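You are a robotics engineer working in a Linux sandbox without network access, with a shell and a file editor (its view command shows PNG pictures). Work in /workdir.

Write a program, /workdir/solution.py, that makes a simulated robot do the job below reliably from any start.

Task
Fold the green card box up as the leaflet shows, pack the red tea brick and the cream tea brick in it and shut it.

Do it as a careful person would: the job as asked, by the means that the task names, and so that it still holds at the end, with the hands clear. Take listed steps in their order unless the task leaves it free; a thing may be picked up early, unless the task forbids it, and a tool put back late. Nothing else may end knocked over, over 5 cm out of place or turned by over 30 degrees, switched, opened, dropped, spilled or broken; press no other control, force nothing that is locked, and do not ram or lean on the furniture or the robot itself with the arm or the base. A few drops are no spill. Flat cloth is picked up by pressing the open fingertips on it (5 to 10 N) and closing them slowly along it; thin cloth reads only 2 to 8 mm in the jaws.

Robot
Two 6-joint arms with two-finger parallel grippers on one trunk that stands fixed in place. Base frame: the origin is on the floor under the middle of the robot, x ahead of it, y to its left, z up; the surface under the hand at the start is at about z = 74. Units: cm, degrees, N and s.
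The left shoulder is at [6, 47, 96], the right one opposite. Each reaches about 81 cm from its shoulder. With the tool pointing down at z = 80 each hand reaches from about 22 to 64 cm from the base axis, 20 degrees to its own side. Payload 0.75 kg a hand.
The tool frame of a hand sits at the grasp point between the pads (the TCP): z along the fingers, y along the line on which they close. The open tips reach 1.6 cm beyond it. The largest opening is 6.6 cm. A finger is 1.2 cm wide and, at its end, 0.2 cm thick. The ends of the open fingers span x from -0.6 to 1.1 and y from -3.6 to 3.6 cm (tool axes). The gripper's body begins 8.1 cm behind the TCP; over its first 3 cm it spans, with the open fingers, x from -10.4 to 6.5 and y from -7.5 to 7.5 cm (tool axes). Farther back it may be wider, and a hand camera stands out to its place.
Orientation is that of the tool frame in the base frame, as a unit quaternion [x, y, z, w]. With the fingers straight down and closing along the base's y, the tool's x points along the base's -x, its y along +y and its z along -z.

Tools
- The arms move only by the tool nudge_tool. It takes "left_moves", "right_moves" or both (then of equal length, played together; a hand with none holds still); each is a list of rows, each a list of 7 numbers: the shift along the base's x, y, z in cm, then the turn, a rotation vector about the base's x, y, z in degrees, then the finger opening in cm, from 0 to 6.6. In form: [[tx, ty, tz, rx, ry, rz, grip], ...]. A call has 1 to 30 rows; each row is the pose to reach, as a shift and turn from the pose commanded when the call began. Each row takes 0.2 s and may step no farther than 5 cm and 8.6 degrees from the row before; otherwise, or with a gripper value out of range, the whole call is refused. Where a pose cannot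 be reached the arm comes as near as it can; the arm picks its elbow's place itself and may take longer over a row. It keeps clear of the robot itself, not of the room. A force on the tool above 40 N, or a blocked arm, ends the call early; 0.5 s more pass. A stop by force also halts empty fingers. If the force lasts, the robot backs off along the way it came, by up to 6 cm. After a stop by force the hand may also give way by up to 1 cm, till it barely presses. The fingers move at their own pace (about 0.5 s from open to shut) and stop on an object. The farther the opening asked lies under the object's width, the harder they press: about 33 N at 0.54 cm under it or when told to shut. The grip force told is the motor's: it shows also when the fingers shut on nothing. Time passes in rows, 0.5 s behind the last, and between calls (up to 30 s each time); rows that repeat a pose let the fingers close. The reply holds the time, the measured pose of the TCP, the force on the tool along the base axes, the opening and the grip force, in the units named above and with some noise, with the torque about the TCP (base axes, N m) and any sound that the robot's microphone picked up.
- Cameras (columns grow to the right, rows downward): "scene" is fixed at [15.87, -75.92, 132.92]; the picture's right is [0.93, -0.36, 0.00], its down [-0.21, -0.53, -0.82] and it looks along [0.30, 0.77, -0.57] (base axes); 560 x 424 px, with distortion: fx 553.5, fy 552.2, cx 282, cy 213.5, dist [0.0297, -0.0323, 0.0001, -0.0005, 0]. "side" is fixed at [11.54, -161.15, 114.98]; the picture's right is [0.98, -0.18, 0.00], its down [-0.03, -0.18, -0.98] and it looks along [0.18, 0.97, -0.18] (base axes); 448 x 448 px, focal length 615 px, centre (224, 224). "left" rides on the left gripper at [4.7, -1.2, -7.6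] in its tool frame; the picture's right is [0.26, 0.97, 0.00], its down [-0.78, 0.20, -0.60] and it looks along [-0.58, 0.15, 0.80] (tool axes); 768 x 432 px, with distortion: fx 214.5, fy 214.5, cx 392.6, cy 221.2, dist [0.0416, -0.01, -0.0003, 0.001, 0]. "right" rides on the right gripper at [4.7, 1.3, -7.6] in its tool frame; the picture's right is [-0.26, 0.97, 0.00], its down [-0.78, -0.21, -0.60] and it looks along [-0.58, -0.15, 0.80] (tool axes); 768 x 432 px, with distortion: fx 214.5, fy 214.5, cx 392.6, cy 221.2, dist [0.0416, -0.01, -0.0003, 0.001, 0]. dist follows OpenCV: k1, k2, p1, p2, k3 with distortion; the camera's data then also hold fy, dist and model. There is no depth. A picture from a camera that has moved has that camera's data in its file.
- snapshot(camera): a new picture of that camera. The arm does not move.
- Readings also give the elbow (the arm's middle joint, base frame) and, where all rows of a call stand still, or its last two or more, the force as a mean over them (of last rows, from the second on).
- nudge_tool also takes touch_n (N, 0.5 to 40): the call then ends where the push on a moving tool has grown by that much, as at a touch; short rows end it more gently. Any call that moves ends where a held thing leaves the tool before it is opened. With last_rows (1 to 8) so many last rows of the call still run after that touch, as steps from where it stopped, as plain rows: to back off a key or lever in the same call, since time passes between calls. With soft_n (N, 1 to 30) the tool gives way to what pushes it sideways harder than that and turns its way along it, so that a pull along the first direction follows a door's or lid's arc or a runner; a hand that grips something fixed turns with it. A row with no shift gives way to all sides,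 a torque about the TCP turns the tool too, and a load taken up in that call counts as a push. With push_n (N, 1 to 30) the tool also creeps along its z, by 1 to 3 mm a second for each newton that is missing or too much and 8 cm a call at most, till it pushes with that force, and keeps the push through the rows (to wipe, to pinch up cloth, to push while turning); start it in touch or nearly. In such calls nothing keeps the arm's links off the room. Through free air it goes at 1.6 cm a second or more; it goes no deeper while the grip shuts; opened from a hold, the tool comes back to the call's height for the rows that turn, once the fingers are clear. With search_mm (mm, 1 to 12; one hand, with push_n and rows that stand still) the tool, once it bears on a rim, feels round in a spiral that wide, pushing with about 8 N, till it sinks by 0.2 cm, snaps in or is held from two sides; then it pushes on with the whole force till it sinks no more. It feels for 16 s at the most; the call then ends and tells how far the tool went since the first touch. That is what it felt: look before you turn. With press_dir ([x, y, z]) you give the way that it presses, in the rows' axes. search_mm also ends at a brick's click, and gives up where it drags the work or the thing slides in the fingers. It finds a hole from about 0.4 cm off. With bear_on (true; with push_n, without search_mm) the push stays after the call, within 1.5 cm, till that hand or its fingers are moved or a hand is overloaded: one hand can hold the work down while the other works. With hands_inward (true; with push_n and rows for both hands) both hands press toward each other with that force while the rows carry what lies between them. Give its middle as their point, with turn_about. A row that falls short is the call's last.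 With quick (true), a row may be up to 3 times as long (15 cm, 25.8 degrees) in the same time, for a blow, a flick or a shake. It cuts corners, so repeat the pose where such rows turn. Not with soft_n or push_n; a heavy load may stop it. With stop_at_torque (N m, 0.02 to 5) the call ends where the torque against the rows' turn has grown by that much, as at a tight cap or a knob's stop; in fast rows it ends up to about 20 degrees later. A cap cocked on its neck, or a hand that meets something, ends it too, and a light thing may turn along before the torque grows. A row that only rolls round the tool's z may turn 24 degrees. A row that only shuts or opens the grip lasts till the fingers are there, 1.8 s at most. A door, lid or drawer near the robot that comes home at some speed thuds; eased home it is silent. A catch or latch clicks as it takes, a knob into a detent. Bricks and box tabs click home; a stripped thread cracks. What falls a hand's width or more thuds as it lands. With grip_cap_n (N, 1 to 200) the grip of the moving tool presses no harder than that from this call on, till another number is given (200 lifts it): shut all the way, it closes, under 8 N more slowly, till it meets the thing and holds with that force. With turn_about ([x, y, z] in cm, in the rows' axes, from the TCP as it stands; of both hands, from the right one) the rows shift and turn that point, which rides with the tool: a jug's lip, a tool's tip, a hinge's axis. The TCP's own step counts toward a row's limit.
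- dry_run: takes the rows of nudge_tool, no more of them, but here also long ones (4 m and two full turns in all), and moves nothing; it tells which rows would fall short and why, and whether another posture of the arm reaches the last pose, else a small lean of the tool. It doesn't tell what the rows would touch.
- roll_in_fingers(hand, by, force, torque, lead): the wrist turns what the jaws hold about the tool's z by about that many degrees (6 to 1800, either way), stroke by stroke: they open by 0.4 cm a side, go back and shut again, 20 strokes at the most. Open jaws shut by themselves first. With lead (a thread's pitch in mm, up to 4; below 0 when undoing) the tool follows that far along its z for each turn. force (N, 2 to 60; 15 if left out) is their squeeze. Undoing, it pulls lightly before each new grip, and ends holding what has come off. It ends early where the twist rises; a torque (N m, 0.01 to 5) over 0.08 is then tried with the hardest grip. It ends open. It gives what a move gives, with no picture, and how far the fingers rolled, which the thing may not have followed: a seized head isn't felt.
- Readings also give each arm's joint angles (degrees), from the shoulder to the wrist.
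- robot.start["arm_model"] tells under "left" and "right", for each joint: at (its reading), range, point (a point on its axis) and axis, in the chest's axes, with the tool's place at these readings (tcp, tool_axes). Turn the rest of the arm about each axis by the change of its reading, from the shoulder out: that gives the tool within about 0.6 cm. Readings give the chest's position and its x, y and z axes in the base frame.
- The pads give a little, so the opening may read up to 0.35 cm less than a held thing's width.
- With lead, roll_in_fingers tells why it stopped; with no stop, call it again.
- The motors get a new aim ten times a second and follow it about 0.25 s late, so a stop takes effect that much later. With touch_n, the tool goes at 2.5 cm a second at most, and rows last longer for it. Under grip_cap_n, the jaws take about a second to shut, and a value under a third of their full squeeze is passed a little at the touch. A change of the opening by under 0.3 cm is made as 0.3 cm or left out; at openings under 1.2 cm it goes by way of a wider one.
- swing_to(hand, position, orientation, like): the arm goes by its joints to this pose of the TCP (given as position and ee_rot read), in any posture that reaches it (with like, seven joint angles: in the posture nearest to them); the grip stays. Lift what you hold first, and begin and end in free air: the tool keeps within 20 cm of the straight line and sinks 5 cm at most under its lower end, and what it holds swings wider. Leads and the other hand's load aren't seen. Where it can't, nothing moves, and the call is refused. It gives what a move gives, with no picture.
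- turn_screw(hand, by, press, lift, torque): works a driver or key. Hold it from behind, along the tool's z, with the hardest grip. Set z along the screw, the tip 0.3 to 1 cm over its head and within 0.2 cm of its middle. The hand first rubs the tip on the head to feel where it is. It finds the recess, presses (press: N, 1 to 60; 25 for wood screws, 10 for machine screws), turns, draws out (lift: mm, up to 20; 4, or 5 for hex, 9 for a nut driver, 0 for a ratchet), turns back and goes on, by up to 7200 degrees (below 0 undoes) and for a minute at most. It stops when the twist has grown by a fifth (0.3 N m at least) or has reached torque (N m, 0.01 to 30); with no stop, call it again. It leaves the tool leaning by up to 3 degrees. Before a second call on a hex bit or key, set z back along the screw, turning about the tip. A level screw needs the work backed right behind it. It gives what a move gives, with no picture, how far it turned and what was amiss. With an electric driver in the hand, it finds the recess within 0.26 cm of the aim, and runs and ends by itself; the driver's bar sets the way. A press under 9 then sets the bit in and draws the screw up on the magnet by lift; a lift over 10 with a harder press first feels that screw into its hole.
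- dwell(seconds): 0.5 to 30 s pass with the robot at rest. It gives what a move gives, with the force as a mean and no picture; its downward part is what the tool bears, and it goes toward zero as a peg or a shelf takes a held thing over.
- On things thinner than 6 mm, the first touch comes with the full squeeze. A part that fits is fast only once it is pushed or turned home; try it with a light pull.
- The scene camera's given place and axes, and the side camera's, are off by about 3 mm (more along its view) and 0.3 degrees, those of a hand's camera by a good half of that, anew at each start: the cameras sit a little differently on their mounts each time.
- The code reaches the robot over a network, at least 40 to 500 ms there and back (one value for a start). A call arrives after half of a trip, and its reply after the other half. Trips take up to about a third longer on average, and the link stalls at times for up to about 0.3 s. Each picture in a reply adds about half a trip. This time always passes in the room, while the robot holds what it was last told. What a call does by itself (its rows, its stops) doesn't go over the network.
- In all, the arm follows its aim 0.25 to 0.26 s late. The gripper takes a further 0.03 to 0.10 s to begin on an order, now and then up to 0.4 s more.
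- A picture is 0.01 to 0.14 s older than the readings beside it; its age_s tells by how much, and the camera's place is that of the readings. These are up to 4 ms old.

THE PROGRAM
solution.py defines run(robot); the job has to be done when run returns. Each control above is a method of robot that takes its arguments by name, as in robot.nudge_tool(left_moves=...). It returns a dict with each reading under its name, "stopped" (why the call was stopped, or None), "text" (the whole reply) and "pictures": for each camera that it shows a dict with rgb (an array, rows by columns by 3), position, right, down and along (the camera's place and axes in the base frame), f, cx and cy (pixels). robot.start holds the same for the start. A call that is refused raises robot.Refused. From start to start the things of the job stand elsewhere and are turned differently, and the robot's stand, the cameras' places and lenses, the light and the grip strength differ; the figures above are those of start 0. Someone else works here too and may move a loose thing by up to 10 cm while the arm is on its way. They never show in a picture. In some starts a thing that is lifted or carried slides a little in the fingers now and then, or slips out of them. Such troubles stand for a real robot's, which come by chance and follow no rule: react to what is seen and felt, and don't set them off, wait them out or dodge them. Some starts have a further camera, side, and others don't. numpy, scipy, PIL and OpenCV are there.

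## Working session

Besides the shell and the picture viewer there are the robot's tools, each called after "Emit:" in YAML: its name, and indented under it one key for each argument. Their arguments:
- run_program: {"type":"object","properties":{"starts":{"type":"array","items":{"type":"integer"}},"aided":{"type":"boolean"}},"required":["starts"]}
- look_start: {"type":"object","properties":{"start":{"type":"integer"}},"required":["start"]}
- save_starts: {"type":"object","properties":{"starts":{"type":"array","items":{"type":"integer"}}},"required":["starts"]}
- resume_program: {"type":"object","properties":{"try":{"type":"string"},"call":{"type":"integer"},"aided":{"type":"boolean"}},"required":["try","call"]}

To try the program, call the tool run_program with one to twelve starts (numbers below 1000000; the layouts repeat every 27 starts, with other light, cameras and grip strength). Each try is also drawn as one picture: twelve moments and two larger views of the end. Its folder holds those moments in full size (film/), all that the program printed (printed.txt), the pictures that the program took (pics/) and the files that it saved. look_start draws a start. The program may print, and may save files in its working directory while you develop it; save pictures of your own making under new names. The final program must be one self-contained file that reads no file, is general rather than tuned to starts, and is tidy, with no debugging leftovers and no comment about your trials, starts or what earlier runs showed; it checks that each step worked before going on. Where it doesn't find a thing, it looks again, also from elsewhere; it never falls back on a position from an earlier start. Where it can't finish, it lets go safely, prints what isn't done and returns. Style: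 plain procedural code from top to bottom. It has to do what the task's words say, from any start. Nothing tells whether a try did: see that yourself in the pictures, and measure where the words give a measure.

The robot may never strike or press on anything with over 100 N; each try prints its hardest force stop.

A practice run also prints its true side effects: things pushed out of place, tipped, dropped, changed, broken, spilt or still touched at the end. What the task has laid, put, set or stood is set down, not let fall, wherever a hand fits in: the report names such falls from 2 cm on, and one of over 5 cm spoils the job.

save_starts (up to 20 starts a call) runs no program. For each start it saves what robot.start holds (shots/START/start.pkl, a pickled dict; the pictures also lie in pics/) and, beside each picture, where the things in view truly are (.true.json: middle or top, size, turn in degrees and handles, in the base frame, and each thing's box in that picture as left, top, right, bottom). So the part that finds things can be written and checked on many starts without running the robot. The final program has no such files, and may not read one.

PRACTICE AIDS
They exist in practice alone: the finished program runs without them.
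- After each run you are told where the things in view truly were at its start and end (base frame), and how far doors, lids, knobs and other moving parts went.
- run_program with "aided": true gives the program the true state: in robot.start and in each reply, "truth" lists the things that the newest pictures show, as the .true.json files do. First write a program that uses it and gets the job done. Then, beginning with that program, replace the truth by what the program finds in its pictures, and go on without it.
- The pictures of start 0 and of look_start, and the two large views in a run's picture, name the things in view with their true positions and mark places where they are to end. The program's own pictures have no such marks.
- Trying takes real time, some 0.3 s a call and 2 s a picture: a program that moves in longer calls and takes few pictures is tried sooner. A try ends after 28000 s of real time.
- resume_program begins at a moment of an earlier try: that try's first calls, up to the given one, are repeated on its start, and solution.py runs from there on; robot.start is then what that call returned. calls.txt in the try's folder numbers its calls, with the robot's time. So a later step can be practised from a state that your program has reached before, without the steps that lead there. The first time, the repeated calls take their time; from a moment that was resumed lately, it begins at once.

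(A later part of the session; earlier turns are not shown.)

```bash
cd /workdir; ls runs | tail -30; wc -l src/*.py; cat src/70_front.py
```

```text
078_start46
078_start52
079_start46
080_start54
080_start56
080_start58
080_start59
080_start61
080_start62
080_start63
080_start64
080_start67
080_start68
081_start68
082_start68
083_start68
084_start68
085_start68
086_start61
086_start65
086_start66
086_start69
086_start70
086_start72
086_start73
086_start74
086_start75
086_start76
086_start77
086_start80
    77 src/10_base.py
   198 src/20_arm.py
   131 src/30_box.py
   317 src/40_see.py
   123 src/42_find.py
    83 src/45_room.py
   185 src/50_moves.py
   193 src/60_fold.py
   117 src/62_ears.py
   135 src/65_carry.py
   215 src/70_front.py
   243 src/75_bricks.py
   225 src/80_lid.py
    26 src/90_run.py
  2268 total
# ---------------------------------------------------------------- the double front wall

WALL = ('front', 'top', 'inner')
LOCKED = {'front': 89.5, 'top': 83, 'inner': 97, 'side+': 89, 'side-': 89, 'front ear+': 90, 'front ear-': 90}
# the three angles to go through while creasing the top of the wall, each with the push along the front wall
HEM = (((55, 8, 7), 8), ((57, 12, 10), 15), ((58, 16, 12), 15), ((59, 20, 12), 15), ((59, 25, 12), 15), ((57, 32, 11), 15),
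       ((51, 43, 11), 15), ((40, 60, 11), 14), ((6, 106, 10), 8), ((8, 60, 5), 0))


def wall_angles():
    return np.array([X[ANGLE[name]] for name in WALL])


def on_edge(style, angle, back=0.0):
    """Tool pose with the outer fingertip against the front panel's edge, the panel raised as a whole to an angle."""
    M = across(toward(1, 0, 0), -21, style)
    cos, sin = ray(angle) * (8.83 + back)
    return at(6.92 + cos, 0, sin + corner(style)) - M @ tip_of(style[0], 5), M, 5.0


def on_inner_wall(style, angles, grip, back=0.0):
    """Tool pose with the fingers on either face of the inner wall."""
    place = on_panel('inner', (13.7 + corner(style), 0), dict(zip(WALL, angles)))[0]
    M = across(toward(1, 0, 0), max(sum(angles), 36) - 90, style)
    return place - M @ TIP - across(toward(1, 0, 0), sum(angles) - 90, (1, 0))[:, 2] * back, M, grip


def behind_wall(style, angle, back=0.0):
    """Tool pose with the open jaws round the front panel, the outer finger behind the front wall."""
    M = across(toward(1, 0, 0), -30, style)
    cos, sin = ray(max(angle, 55))
    apex = on_panel('front', (11.4, 0), dict(front=angle))[0]
    tip = apex + toward(sin, 0, -cos) * CARD / 2 - toward(cos, 0, sin) * 1.5 + toward(back, 0, 0)
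    tip += toward(cos, 0, sin) / sin * max(TABLE + 0.25 - tip[2], 0)
    return tip + EZ * corner(style) - M @ tip_of(style[0], 6.6), M, 6.6


def compass(style, u, h):
    """Tool pose with the inner fingertip at a place and the outer one, lower down, behind the upright front wall."""
    span, drop = 7.15 - u, max(h - np.interp(h, (1.9, 3.0, 4.8, 7.0), (1.3, 1.6, 2.7, 3.5)), 0)
    grip, M = np.hypot(span, drop), across(toward(1, 0, 0), -np.arctan2(drop, span) / RAD, style)
    return at(u, 0, h + corner(style)) - M @ tip_of(-style[0], grip), M, grip


def rolling(style, curl):
    """The same with the inner fingertip on the inner wall, which is curled over by an angle."""
    inner = np.interp(curl, (65, 90, 140, 160, 180), (21, 42, 48, 80, 105))
    u, h = np.array([6.92, 4.24]) + ray(90 + curl - inner) * 0.68 + ray(90 + curl) * 3.0 + ray(curl) * CARD / 2
    return compass(style, u, h)


def clamping(style, grip, lean=0.0, height=1.6):
    """Tool pose with the fingers on either side of the double wall."""
    M = across(toward(1, 0, 0), lean, style)
    return at(6.58, 0, height + corner(style)) - M @ TIP, M, grip


def front_way(style):
    return [on_edge(style, 0), on_edge(style, 62, -1.2), on_inner_wall(style, (22, 0, 0), 0, 3.5), on_inner_wall(style, (22, 0, 0), 0),
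            on_inner_wall(style, HEM[-2][0], 0), behind_wall(style, 9), compass(style, 3.0, 8.6), clamping(style, 0, 18)]


def plan_front():
    """The room there is for the right hand to make the front wall, its style, and two poses for the left to hold the card."""
    landing = at(17.5, 0, 0)[None]
    spare, style = best_style('right', front_way)
    spare = min(spare + 0.5, on_table(landing)[0], gap_to_things(landing) - 1)
    if spare < 0:
        return spare, None, None, None
    far = plan_pin('left', [(-9, 2), (-9, 5)], [on_inner_wall(style, HEM[-3][0], 0)])
    near = plan_pin('left', [(-1.5, 4), (-3, 4)], [on_edge(style, 62, -1.2), behind_wall(style, 88), rolling(style, 75)])
    return min(spare, far[0] + 0.5, near[0] + 0.5), style, far[1], near[1]


def lift_front(style):
    """Presses a fingertip against the edge of the front panel and carries it up and over."""
    hand, low = 'right', max(X[ANGLE['front']] - 9, 0)
    approach(hand, lambda: drawn_back(on_edge(style, low, 0.9), 0, 6))
    go(hand, *drawn_back(on_edge(style, low, 0.9), 0, 0.8))
    settle(hand)
    ARM[hand]['spot'] = tip_of(style[0], 5)
    expect({'front': 20}, 10)
    down = 1 if low == 0 else 0
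    go(hand, *on_edge(style, low, 0.9), push=-EZ * 4 * down)
    go(hand, *on_edge(style, low), push=toward(-13, 0, -4 * down))
    go(hand, push=toward(-13, 0, -down))
    for rise in (1, 2.5, 4.5, 7):
        go(hand, *on_edge(style, low + rise), push=toward(-11, 0, 0.5), rest=0)
    go(hand, *on_edge(style, 18), push=toward(-10, 0, 1), pace=0.4, rest=0)
    follow(hand, [on_edge(style, angle, np.interp(angle, (25, 62), (0, -1.2))) for angle in np.linspace(25, 62, 8)],
           push=toward(-3, 0, 0), pace=1.0)
    note(hand, 'lift', 'inner')  # dev
    go(hand, *on_edge(style, 35, 2), push=(0, 0, 0))


def hem(style):
    """Pinches the inner wall and bends it over, pushing along the front wall so that the wall's top takes the crease."""
    hand = 'right'
    approach(hand, lambda: on_inner_wall(style, wall_angles(), 2.0, 3.5))
    angles = wall_angles()
    go(hand, *on_inner_wall(style, angles, 2.0, 3.5))
    settle(hand, 0.2)
    go(hand, *on_inner_wall(style, angles, 2.0))
    go(hand, grip=0)
    ARM[hand]['spot'] = TIP + EZ * 2
    expect({'front': 40, 'top': 20}, 15)
    holding_back, worst = 0, 0
    for goal, force in HEM:
        cos, sin = ray(goal[0] + 7)
        outward = toward(sin, 0, -cos)
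        follow(hand, [on_inner_wall(style, step, 0) for step in np.linspace(angles, goal, 6)[1:]],
               push=toward(-cos, 0, -sin) * force + outward * holding_back * force / 15, spin=6)
        angles, ahead = goal, (aimed(hand)[0] - tool(hand)[0]) @ outward
        holding_back, worst = np.clip(holding_back + 3 * (ahead - np.clip(ahead, -0.6, 0.2)), -3, 7), max(worst, ahead)
        note(hand, f'hem {goal} ahead {ahead:.2f} hold {holding_back:.1f}', 'inner' if goal[1] in (20, 32, 60, 106) else None)  # dev
    expect({'inner': 4}, 5)
    if worst < 2.5:
        expect({'top': 54}, 12)
        expect({'front': 12}, 5)
    go(hand, grip=2.4)
    go(hand, *on_inner_wall(style, angles, 2.4, 4))


def crease_front():
    """Lifts the front panel off the table or, once it is off, creases the top of the wall."""
    arrange(lambda: plan_front()[0], USUAL, 2)
    _, style, far, near = plan_front()
    pose_for, step = (near, lift_front) if X[ANGLE['front']] < 14 else (far, hem)
    park('right')
    pin('left', pose_for, 18)
    step(style)
    unpin('left')
    look('right')


def raise_front(style):
    """Pushes the front wall upright from behind and brings the other finger over the inner wall."""
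    hand, rest = 'right', X[ANGLE['front']]
    approach(hand, lambda: drawn_back(behind_wall(style, rest, 1.0), 8))
    go(hand, *drawn_back(behind_wall(style, rest, 1.0), 0, 0.3))
    settle(hand, 0.2)
    ARM[hand]['spot'] = tip_of(style[0], 6.6)
    expect({'front': 60, 'inner': 40})
    go(hand, *behind_wall(style, rest), push=toward(-3, 0, 0))
    for start, goal in itertools.pairwise(np.linspace(rest, 87, 4)):
        cos, sin = ray(goal)
        follow(hand, [behind_wall(style, angle) for angle in np.linspace(start, goal, 4)[1:]],
               push=toward(-5 * sin - 2 * cos, 0, 3 * cos), pace=0.8, rest=0)
    note(hand, 'raised', 'inner')  # dev
    ARM[hand]['spot'] = TIP
    follow(hand, [compass(style, 2.0, 8.0), compass(style, 3.0, 8.6)], pace=0.8, push=toward(-3, 0, 0))


def roll(style):
    """Curls the inner wall over the ears with one fingertip; half way the left hand makes room."""
    hand, curl = 'right', 65
    follow(hand, [compass(style, 3.8, 7.0)], pace=0.4)
    for goal, (u, h) in ((95, (-1, -6)), (115, (0, -10)), (130, (0, -8)), (150, (0, -4)), (172, (0, -3))):
        follow(hand, [rolling(style, step) for step in np.linspace(curl, goal, 4)[1:]], push=toward(u, 0, h), pace=0.4)
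        curl = goal
        for force in (13, 17, 21):
            if goal == 130 and fingertip(hand, -style[0])[2] > TABLE + 3.3:
                go(hand, push=-EZ * force)
        if goal in (95, 130, 172): note(hand, f'roll {goal} tip {local(fingertip(hand,-style[0]))}', 'inner')  # dev
        if goal == 95:
            unpin('left')
            shift('left', toward(-8, 0, 3))
    if fingertip(hand, -style[0])[2] > TABLE + 3:
        raise Jam('the inner wall does not go down')


def latch(style):
    """Squeezes the double wall and strokes the inner one down till the tabs click into their slots."""
    hand = 'right'
    for squeeze in (16, 22, 200, 13, 19):
        go(hand, *clamping(style, 1.7, -3, 2.4), push=(0, 0, 0))
        go(hand, grip=0, grip_cap_n=squeeze, rest=3)
        note(hand, f'squeeze {squeeze} g {opening(hand)} clicks {NOW["clicks"]}', 'inner')  # dev
        if opening(hand) < 0.3:
            raise Jam('the double wall is not between the fingers')
        if NOW['clicks'] < 2:
            go(hand, *clamping(style, 0, 0, 2.2), push=-EZ * 14, rest=0)
            go(hand, *clamping(style, 0, 18, 1.2), push=-EZ * 19, spin=3)
            note(hand, f'stroke g {opening(hand)} clicks {NOW["clicks"]}', 'inner')  # dev
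        go(hand, grip=1.7, grip_cap_n=200, push=(0, 0, 0))
        if NOW['clicks'] >= 2:
            break
    go(hand, grip=3.5)
    go(hand, *clamping(style, 3.5, 0, 8))


def make_front():
    """Raises the front wall and rolls its top and inner wall over the ears."""
    arrange(lambda: plan_front()[0], USUAL, 3)
    _, style, _, near = plan_front()
    if X[ANGLE['front']] < 75:
        pin('left', near, 18)
        raise_front(style)
        roll(style)
    else:
        approach('right', lambda: clamping(style, 5, 0, 7.5))
        go('right', *clamping(style, 5, 0, 2.4))
    latch(style)
    park('left')
    if NOW['clicks'] >= 2:
        expect(LOCKED, 0.1)
        NOW['locked'] = set(LOCKED)
    doubt(slice(0, 3), (0.7, 0.7, 2))
    look('right')


def fold_front():
    till(lambda: X[ANGLE['top']] > 40, crease_front, 10, 'the top of the front wall is not creased')
    NOW['clicks'] = 0
    till(lambda: NOW['clicks'] >= 2, make_front, 4, 'the front wall is not locked')
```

```bash
cd /workdir; for s in 69 74; do echo == $s; cut -c1-220 runs/086_start$s/log.txt | tail -60; done
```

```text
== 69
#253 ear front ear+ got 0.2->0.24 want 147 is 143
#260 l 174/210 s+=80 fe+=85[82]
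#263 r 74/86 at(35.9,9.9,-47)
#267 l 76/85
#273 ear back ear+ got 0.2->0.2 want 147 is 147
#280 l 73/102 be+=88[90]
slide [ 35.87  10.06 -47.63] -> [ 42.  13. -50.] left side- (-1, 0)
#283 l 200/215
#290 l 199/215 at(42.0,13.0,-50)
#293 r 108/129
#297 l 234/292
#303 ear back ear- got 0.2->0.2 want 147 is 146
#310 l 126/148 be-=88[90]
#314 l 99/117
#318 r 98/111
#323 ear front ear- got 0.2->0.36 want 147 is 137
#330 r 197/243 d(0.1,0.2,0.8) fe-=81
#335 r 136/175
#340 ear front ear- got 0.2->0.22 want 147 is 144
#347 r 203/246 at(42.6,13.1,-48) fe-=86
== mark make the front wall call 347
slide [ 42.55  13.07 -47.94] -> [ 40.   5. -55.] left side- (-1, 0)
#351 l 191/215 be-=88
#359 l 200/232 at(40.1,5.0,-55)
#362 l 64/67
#366 r 108/121
#378 lift is 0/-0/-0
#382 r 139/158
#387 r 111/118
#399 lift is -0/0/0
#403 r 144/161
#408 r 112/117
#422 lift is 0/-0/0
#426 r 126/157 front=0[4]
#431 r 106/121
#445 lift is -0/0/0
#449 r 132/147 front=0
#454 r 109/116
#468 lift is 0/-0/0
#472 r 130/162 front=0[4]
#477 r 113/117 front=0 s-=78
#491 lift is -0/0/0
#495 r 133/155
#499 l 199/240
#502 brick red 0.72 [ 42.5 -27.3 290. ] d(0.2,0.1,1)
#504 brick cream 0.88 [ 58.3 -27.3 267. ] d(0.1,-0.1,0)
#507 l 61/64
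#511 r 114/122
#524 lift is 0/-0/0
#528 r 146/161
#533 r 111/119
#547 lift is -0/0/0
#551 r 132/146 d(-0.1,0.1,0.3)
#556 r 113/120
#570 lift is 0/-0/0
#574 r 126/141
#579 r 114/121 fe-=86[82]
#592 lift is -0/0/0
#596 r 139/156 at(40.3,5.7,-54)
Stopped: the top of the front wall is not creased. Not done: make the front wall, fold the wings and the flap, raise the back wall, pack the red brick, pack the cream brick, shut the lid.
== 74
== mark fold the ears in call 159
slide [ 41.23   8.33 -76.51] -> [ 40.  13. -50.] left side- (-1, 0)
#161 l 184/196
#168 l 196/207 at(40.1,12.7,-50)
#171 r 90/95
#175 l 166/172
#180 ear front ear+ got 0.17->0.22 want 147 is 143
#187 l 96/118 d(0.5,0.4,0.3) fe+=85[82]
#190 r 95/108
#194 l 69/76
#200 ear back ear+ got 0.17->0.17 want 147 is 146
#207 l 99/120 be+=88
#210 r 138/172
#214 l 145/197
#220 ear back ear- got 0.17->0.17 want 147 is 147
#227 l 147/176 be-=88[91]
#231 l 44/50
#235 r 99/119
#241 ear front ear- got 0.2->0.17 want 147 is 146
#248 r 178/228 fe-=87
== mark make the front wall call 248
slide [ 39.97  12.73 -49.48] -> [ 40.   5. -55.] left side- (-1, 0)
#252 l 213/241 be-=88
#259 l 219/237 d(0.6,0.1,0.2) at(40.0,4.9,-55)
#262 l 71/73
#266 r 107/119 d(0.7,0.4,0.1)
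#279 lift is -0/0/0
#283 r 124/148
#288 r 106/120
#300 lift is -0/0/0
#304 r 126/154
#309 r 108/121
#322 lift is -0/0/0
#326 r 131/157
#331 r 107/121
#345 lift is -0/0/0
#349 r 124/147
#354 r 105/121
#368 lift is -0/0/0
#372 r 122/146
#377 r 107/122
#390 lift is 0/-0/0
#394 r 119/142 at(40.2,5.7,-54)
#398 l 195/239
#401 brick red 0.72 [ 41.  -22.3 306. ] d(0.6,0.1,0)
#403 brick cream 0.89 [ 55.2 -25.1 247. ] d(0.7,0.2,0)
#406 l 68/71
#410 r 107/124
#423 lift is -0/0/0
#427 r 117/140
#432 r 105/118
#444 lift is -0/0/0
#448 r 121/142
#453 r 104/119
#467 lift is -0/0/0
#471 r 120/144
#476 r 110/123
#489 lift is -0/0/0
#493 r 120/141
Stopped: the top of the front wall is not creased. Not done: make the front wall, fold the wings and the flap, raise the back wall, pack the red brick, pack the cream brick, shut the lid.
```

```bash
cd /workdir; cat src/10_base.py src/20_arm.py src/30_box.py
```

```text
"""Folds the green card box as the leaflet shows, packs the two tea bricks and shuts it.

Lengths are in cm, angles in degrees, forces in N.  Places on the box are given as (u, v, h):
u toward its front wall, v along that wall, h above the table.
"""
import contextlib
import functools
import itertools
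import re

import cv2
import numpy as np
from scipy.ndimage import maximum_filter1d
from scipy.spatial.transform import Rotation

TABLE = 74.0
HANDS = ('left', 'right')
EX, EY, EZ = np.eye(3)
RAD = np.pi / 180

# What is known: box pose and crease angles, each arm's joint offsets, each camera's mounting error.
BOX = slice(0, 17)
OFFSET = {'left': slice(17, 23), 'right': slice(23, 29)}
MOUNT = {name: slice(29 + 6 * k, 35 + 6 * k) for k, name in enumerate(('left', 'right', 'scene', 'side'))}
X = np.zeros(53)
COV = np.zeros((53, 53))
NOW = {}
ARM = {hand: {} for hand in HANDS}
BRICKS = {}  # colour: x, y and angle of a brick that lies on the table


class GiveUp(Exception):
    """A step that could not be done."""


class Jam(Exception):
    """A move that ended early."""


# ---------------------------------------------------------------- geometry

def unit(v):
    return np.asarray(v, float) / np.linalg.norm(v)


def turn(vector):
    return cv2.Rodrigues(np.asarray(vector, float) * RAD)[0]


def turn_of(M):
    return Rotation.from_matrix(M).as_rotvec() / RAD


def wrap(angle):
    return (angle + 180) % 360 - 180


def heading(angle):
    return np.array([np.cos(angle * RAD), np.sin(angle * RAD), 0.0])


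def ray(angle):
    return heading(angle)[:2]


def axes(along, jaws):
    """Tool axes with the fingers along one direction, closing as near as can be along the other."""
    z = unit(along)
    y = unit(jaws - z * (jaws @ z))
    return np.column_stack([np.cross(y, z), y, z])


def leaning(azimuth, tilt, roll=0):
    """Fingers tilted from straight down toward an azimuth; at roll 0 the camera is on the low side."""
    return turn(EZ * azimuth) @ turn(-EY * tilt) @ np.diag([-1.0, 1, -1]) @ turn(EZ * roll)


# ---------------------------------------------------------------- the arms

UPPER_ARM, FOREARM, HAND, ELBOW_SET = 30.59, 30.0, 20.0, 11.31
STIFFNESS = np.array([90, 310, 280, 75, 105, 23]) * RAD   # N m a degree
FRICTION = np.array([0.17, 0.75, 0.48, 0.08, 0.08, 0.25])  # degrees that a joint trails its command
JOINT_LOW = np.array([-170, -95, 20, -150, 12, -168])
JOINT_HIGH = np.array([170, 64, 160, 150, 120, 168])
WRIST_TO_TOOL = np.array([[0, 0, 1.0], [0, 1, 0], [-1, 0, 0]])


def joints(hand, p, M):
    """Joint angles for a tool pose; beyond reach they are those of the stretched arm."""
    w = p - HAND * M[:, 2] - ARM[hand]['shoulder']
    out, far = np.hypot(w[0], w[1]), min(np.linalg.norm(w), UPPER_ARM + FOREARM - 1e-3)
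    waist = np.arctan2(w[1], w[0]) / RAD
    rise = np.arctan2(w[2], out) + np.arccos((UPPER_ARM ** 2 + far ** 2 - FOREARM ** 2) / (2 * UPPER_ARM * far))
    pitch = np.arctan2(w[2] - UPPER_ARM * np.sin(rise), out - UPPER_ARM * np.cos(rise)) / RAD
    shoulder = 90 - rise / RAD - ELBOW_SET
    N = (turn(EZ * waist) @ turn(-EY * pitch)).T @ M @ WRIST_TO_TOOL.T
    wrist = np.array([np.arctan2(N[1, 0], -N[2, 0]), np.arccos(np.clip(N[0, 0], -1, 1)), np.arctan2(N[0, 1], N[0, 2])])
    return np.r_[waist, shoulder, 90 - pitch - shoulder, wrist / RAD]


def chain(hand, q):
    """Tool pose, and each joint's axis and a point on it."""
    shoulder = ARM[hand]['shoulder']
    A = turn(EZ * q[0])
    elbow = shoulder + UPPER_ARM * (A @ turn(EY * (q[1] + ELBOW_SET)))[:, 2]
    B = A @ turn(EY * (q[1] + q[2] - 90)) @ turn(EX * q[3])
    wrist = elbow + FOREARM * B[:, 0]
    M = B @ turn(EY * q[4]) @ turn(EX * q[5]) @ WRIST_TO_TOOL
    return (wrist + HAND * M[:, 2], M, np.array([EZ, A[:, 1], A[:, 1], B[:, 0], B[:, 1], M[:, 2]]),
            np.array([shoulder, shoulder, elbow, wrist, wrist, wrist]))


def margin(hand, way):
    """Degrees left to the nearest joint limit along a way through (place, axes, ...)."""
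    q = np.unwrap([joints(hand, p, M) for p, M, *_ in way], period=360, axis=0)
    return min((q - JOINT_LOW).min(), (JOINT_HIGH - q).min())


def give(hand, q, force):
    """How far the joints yield when the pushing spot of the tool pushes with a force."""
    p, M, axis, point = chain(hand, q)
    return np.cross(axis, p + M @ ARM[hand]['spot'] - point) @ force / 100 / STIFFNESS


def sag(hand, q):
    _, M, _, point = chain(hand, q)
    out = (point[[2, 3]] - point[0]) @ heading(q[0])
    hand_out = out[1] + 10 * M[:, 2] @ heading(q[0])
    return np.array([0, 0.018 * out[0] + 0.015 * hand_out, 0.018 * (hand_out - out[0]), 0, 0, 0])


def read_joints(hand):
    reply = NOW['reply']
    return joints(hand, np.array(reply[hand + '_position']), Rotation.from_quat(reply[hand + '_ee_rot']).as_matrix())


def tool(hand):
    """Where the tool truly is."""
    return chain(hand, read_joints(hand) + X[OFFSET[hand]])[:2]


def opening(hand):
    return NOW['reply'][hand + '_grip_width']


def forget_command(hand):
    """Takes up the pose where the arm stands as the one aimed at."""
    q = read_joints(hand)
    ARM[hand].update(aim=q, slack=np.zeros(6), trim=np.zeros(6), push=np.zeros(3),
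                     command=chain(hand, q - sag(hand, q))[:2], unsure=np.diag([0.5] * 3 + [0.8] * 3) ** 2)


def recall_command(hand):
    """After a move through free air: corrects the copy kept of the commanded pose by where the arm came to."""
    arm = ARM[hand]
    (p, M), read = arm['command'], read_joints(hand)
    q = joints(hand, p, M)
    _, _, axis, point = chain(hand, q)
    change = np.linalg.inv(np.vstack([np.cross(axis, p - point).T * RAD, M.T @ axis.T]))
    noise = np.diag(0.25 + FRICTION * (1.3 - np.abs(arm['slack']))) ** 2
    gain = arm['unsure'] @ change.T @ np.linalg.inv(change @ arm['unsure'] @ change.T + noise)
    step = gain @ wrap(read - q - sag(hand, read) + FRICTION * arm['slack'])
    arm['command'] = p + step[:3], M @ turn(step[3:])
    arm['unsure'] = arm['unsure'] - gain @ change @ arm['unsure'] + np.diag([0.02] * 3 + [0.04] * 3) ** 2


def command_for(hand, q, push):
    """The pose to command so that the arm, with its sag and friction, comes to q and pushes as asked."""
    arm = ARM[hand]
    load = give(hand, q, push)
    step = q - arm['aim'] + load - give(hand, q, arm['push'])
    arm['slack'] = np.clip(arm['slack'] + step / 0.06, -1, 1)
    arm['aim'], arm['push'] = q, push
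    slack = np.where(arm['slack'] * load < -0.1, 0, arm['slack'])
    return chain(hand, q + load + arm['trim'] + FRICTION * slack - sag(hand, q))[:2]


def send(hand, poses, carrying=False, **options):
    """Plays a list of (place, axes, opening)."""
    arm = ARM[hand]
    while poses:
        p0, M0 = arm['command']
        rows = [[float(value) for value in (*(p - p0), *turn_of(M @ M0.T), np.clip(grip, 0, 6.6))]
                for p, M, grip in poses[:30]]
        reply = NOW['reply'] = NOW['robot'].nudge_tool(**{hand + '_moves': rows}, **options)
        NOW['clicks'] += ''.join(re.findall('heard:.*', reply['text'])).count('click')
        p, M, arm['grip'] = poses[len(rows) - 1]
        arm['command'] = p, M
        lost = re.search(r'row (\d+).*left the tool', reply['stopped'] or '')
        if lost and not carrying:
            kept = {key: arm[key] for key in ('aim', 'slack', 'push')}
            forget_command(hand)
            arm.update(kept)
            poses = poses[min(int(lost[1]), len(poses) - 1):]
            poses = between((*arm['command'], poses[0][2]), poses[0], 4.8, 8.4) + poses[1:]
        elif reply['stopped'] or 'out of reach' in reply['text']:
            forget_command(hand)
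            raise Jam(reply['stopped'] or 'out of reach')
        else:
            poses = poses[30:]


def between(a, b, pace, spin):
    """Evenly spaced (place, axes, opening) from just after a up to b."""
    rotation = turn_of(b[1] @ a[1].T)
    count = int(np.ceil(max(np.linalg.norm(b[0] - a[0]) / pace, np.linalg.norm(rotation) / spin, 1)))
    return [(a[0] + (b[0] - a[0]) * f, turn(rotation * f) @ a[1], a[2] + (b[2] - a[2]) * f)
            for f in np.arange(1, count + 1) / count]


def aimed(hand):
    """The true pose and the opening that were last aimed at."""
    return (*chain(hand, ARM[hand]['aim'] + X[OFFSET[hand]])[:2], ARM[hand]['grip'])


def run_joints(hand, path, push=None, rest=1, **options):
    """Runs along a list of (true joint angles, opening) while the push goes over to the new one."""
    arm = ARM[hand]
    old, new = arm['push'], arm['push'] if push is None else np.asarray(push, float)
    poses = [(*arm['command'], arm['grip'])]
    for k, (q, grip) in enumerate(path):
        force = old + (new - old) * (k + 1) / len(path)
        poses += between(poses[-1], (*command_for(hand, q - X[OFFSET[hand]], force), grip), 4.8, 8.4)
    send(hand, poses[1:] + poses[-1:] * rest, **options)


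def follow(hand, way, pace=1.5, spin=5.0, **options):
    """Runs in straight lines through true (place, axes, opening); None keeps the one before."""
    poses = [aimed(hand)]
    for stop in way:
        stop = [old if new is None else new for old, new in zip(poses[-1], stop)]
        lowest = min((stop[0] + stop[1] @ tip_of(side, max(stop[2], 0)))[2] for side in (1, -1))
        stop[0] = stop[0] + EZ * max(TABLE - 0.12 - lowest, 0)
        poses += between(poses[-1], stop, pace, spin)
    run_joints(hand, [(joints(hand, p, M), grip) for p, M, grip in poses[1:]], **options)


def go(hand, p=None, M=None, grip=None, **options):
    follow(hand, [(p, M, grip)], **options)


def shift(hand, by, **options):
    go(hand, aimed(hand)[0] + by, **options)


def settle(hand, within=0.12, tries=3):
    """Corrects the command till the tool stands where it was aimed; each joint comes in again from the same side."""
    arm = ARM[hand]
    for _ in range(tries):
        goal, (p, M) = aimed(hand), tool(hand)
        error = wrap(arm['aim'] - read_joints(hand))
        if np.linalg.norm(goal[0] - p) < within and np.linalg.norm(turn_of(goal[1] @ M.T)) < 8 * within:
            return
        if np.abs(error).max() > 3:
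            forget_command(hand)
            go(hand, *goal)
            continue
        arm['trim'] = np.clip(arm['trim'] + error, -2.5, 2.5)
        q, back = joints(hand, *goal[:2]), np.where(arm['slack'] < 0, 0.3, -0.3)
        run_joints(hand, [(q + back * f, goal[2]) for f in (1, 1, 0.5, 0)])


def begin(robot):
    start = robot.start
    NOW.update(robot=robot, reply=start, clicks=0, tucks=0, locked=set(), edge=(0, -np.inf), leaflet=(EX * 999, 0))
    BRICKS.clear()
    for hand in HANDS:
        ARM[hand].update(shoulder=np.array(start['chest position']) + start['arm_model'][hand]['point'][1], grip=6.6,
                         spot=np.zeros(3))
        forget_command(hand)
    X[:] = 0
    COV[:] = np.diag(np.r_[np.full(17, 0.1), [0.7, 0.6, 0.7, 1.5, 1.0, 1.8] * 2,
                           ([0.17] * 3 + [0.18] * 3) * 2, ([0.4] * 3 + [0.3] * 3) * 2] ** 2)


# ---------------------------------------------------------------- the box

CARD = 0.27


def both_sides(half):
    return half + [(u, -v) for u, v in reversed(half)]


# name: panel it hangs on, a point of its crease, the crease's axis, its outline on the flat blank
PANELS = {
    'base': (None, None, None, both_sides([(-6.9, 7.68), (6.92, 7.68)])),
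    'front': ('base', (6.92, 0), (0, -1), both_sides([(6.92, 7.7), (11.02, 7.7)])),
    'top': ('front', (11.02, 0), (0, -1), both_sides([(11.02, 7.7), (11.3, 7.7), (11.3, 7.35), (11.7, 7.35)])),
    'inner': ('top', (11.7, 0), (0, -1),
              both_sides([(11.7, 7.35), (15.75, 7.1), (15.75, 5.9), (16.05, 5.8), (16.05, 2.6), (15.75, 2.5)])),
    'back': ('base', (-6.9, 0), (0, 1), both_sides([(-11.01, 7.65), (-6.9, 7.65)])),
    'lid': ('back', (-11.01, 0), (0, 1), both_sides([(-23.8, 7.25), (-11.01, 7.25)])),
    'flap': ('lid', (-23.8, 0), (0, 1), both_sides([(-27.0, 5.55), (-23.8, 6.7)]))}
SIGN = {'+': 1, '-': -1}
for tag, sign in SIGN.items():
    for name, parent, crease, axis, outline in (
            ('side', 'base', (0, 7.65), (sign, 0), [(-6.57, 7.65), (-6.57, 11.8), (6.57, 11.8), (6.57, 7.65)]),
            ('front ear', 'side' + tag, (6.57, 7.65), (0, -1),
             [(6.57, 8.0), (6.57, 11.6), (10.2, 11.6), (12.05, 10.55), (12.05, 8.0)]),
            ('back ear', 'side' + tag, (-6.57, 7.65), (0, 1),
             [(-11.32, 7.95), (-11.32, 10.55), (-9.3, 11.6), (-6.57, 11.6), (-6.57, 7.95)]),
            ('wing', 'lid', (-11.01, 7.2), (sign, 0),
             [(-23.0, 7.2), (-21.75, 10.55), (-15.1, 10.55), (-13.8, 9.9), (-12.7, 9.1), (-11.9, 8.27), (-11.45, 7.2)])):
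        PANELS[name + tag] = (parent, (crease[0], sign * crease[1]), axis, [(u, sign * v) for u, v in outline][::sign])
NAMES = list(PANELS)
ANGLE = {name: 2 + k for k, name in enumerate(NAMES) if k}
SLOTS = [[(6.27, sign * 2.4), (6.67, sign * 2.4), (6.67, sign * 6.0), (6.27, sign * 6.0)][::sign] for sign in (1, -1)]


def panel_frames(state):
    """For each panel the turn and shift that take (u, v, 0) of the flat blank to its place."""
    turns, shifts = [turn(EZ * state[2])], [np.array([state[0], state[1], TABLE + CARD / 2])]
    for name in NAMES[1:]:
        parent, crease, axis, _ = PANELS[name]
        k, crease = NAMES.index(parent), np.array([*crease, 0.0])
        fold = turn(np.array([*axis, 0.0]) * state[ANGLE[name]])
        shifts.append(shifts[k] + turns[k] @ (crease - fold @ crease))
        turns.append(turns[k] @ fold)
    return np.array(turns), np.array(shifts)


def state_with(angles):
    state = X.copy()
    for crease in angles:
        state[ANGLE[crease]] = angles[crease]
    return state


def on_panel(name, spot, angles=()):
    """A spot of the flat blank where it would be with some creases at other angles, and its panel's axes."""
    turns, shifts = panel_frames(state_with(angles))
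    k = NAMES.index(name)
    return turns[k] @ [*spot, 0] + shifts[k], turns[k]


def at(u, v, h):
    """A place given from the middle of the box's base."""
    return np.array([X[0], X[1], TABLE]) + toward(u, v, h)


def toward(u, v, h):
    return turn(EZ * X[2]) @ np.array([u, v, h], float)


def inside(outline, points):
    a = np.array(outline)
    b = np.roll(a, -1, 0)
    x, y = points[:, :1], points[:, 1:2]
    rise = np.where(b[:, 1] == a[:, 1], 1e-9, b[:, 1] - a[:, 1])
    crossed = ((a[:, 1] > y) != (b[:, 1] > y)) & (x < a[:, 0] + (y - a[:, 1]) * (b[:, 0] - a[:, 0]) / rise)
    return crossed.sum(1) % 2 == 1


def hangs_on(name, other):
    return name is not None and (name == other or hangs_on(PANELS[name][0], other))


def borders(name):
    """The straight pieces of a panel's outline: their starts, their runs, and which of them are creases."""
    outlines = [np.array(outline) for outline in [PANELS[name][3]] + (SLOTS if name == 'base' else [])]
    starts = np.vstack(outlines)
    runs = np.vstack([np.roll(outline, -1, 0) - outline for outline in outlines])
    beyond = starts + runs / 2 + 0.08 * runs[:, ::-1] * [-1, 1] / np.linalg.norm(runs, axis=1, keepdims=True)
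    joined = [PANELS[other][3] for other in NAMES if PANELS[other][0] == name or PANELS[name][0] == other]
    return starts, runs, np.any([inside(outline, beyond) for outline in joined], axis=0)


def edge_points(step=0.45):
    """Points along all outlines, on both faces of the card: their panel, their place on it, the outline's direction."""
    rows = []
    for k, (starts, runs, _) in enumerate(BORDERS):
        for start, run in zip(starts, runs):
            count = int(np.linalg.norm(run) / step)
            rows += [[k, *(start + run * (n + 0.5) / count), face * CARD / 2, *unit(run), 0]
                     for n in range(count) for face in (1, -1)]
    rows = np.array(rows)
    return rows[:, 0].astype(int), rows[:, 1:4], rows[:, 4:]


def outline_points(state):
    turns, shifts = panel_frames(state)
    return np.einsum('nij,nj->ni', turns[EDGE_PANEL], EDGE_POINT) + shifts[EDGE_PANEL]


def cast(frames, eye, rays):
    """How far rays from an eye go till they meet the card, and whether they meet green there: cut edges are brown."""
    far, green = np.full(len(rays), np.inf), np.zeros(len(rays), bool)
    for own, shift, (starts, runs, creases) in zip(*frames, BORDERS):
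        origin, d = (eye - shift) @ own, rays @ own + 1e-9
        w = starts - origin[:2]
        det = d[:, :1] * runs[:, 1] - d[:, 1:2] * runs[:, 0]
        t, f = (w[:, 0] * runs[:, 1] - w[:, 1] * runs[:, 0]) / det, (w[:, 0] * d[:, 1:2] - w[:, 1] * d[:, :1]) / det
        crosses = (f >= 0) & (f < 1) & (t > 0)
        face = (np.sign(origin[2]) * CARD / 2 - origin[2]) / d[:, 2:]
        on_face = (face > 0) & ((crosses & (t > face)).sum(1, keepdims=True) % 2 == 1)
        hits = np.hstack([np.where(crosses & (np.abs(origin[2] + t * d[:, 2:]) <= CARD / 2), t, np.inf),
                          np.where(on_face, face, np.inf)])
        nearer = hits.min(1) < far
        far[nearer], green[nearer] = hits.min(1)[nearer], np.r_[creases, True][hits[nearer].argmin(1)]
    return far, green


BORDERS = [borders(name) for name in NAMES]
EDGE_PANEL, EDGE_POINT, EDGE_RUN = edge_points()
MOVED_BY = np.array([[hangs_on(name, other) for other in NAMES[1:]] for name in NAMES])
```

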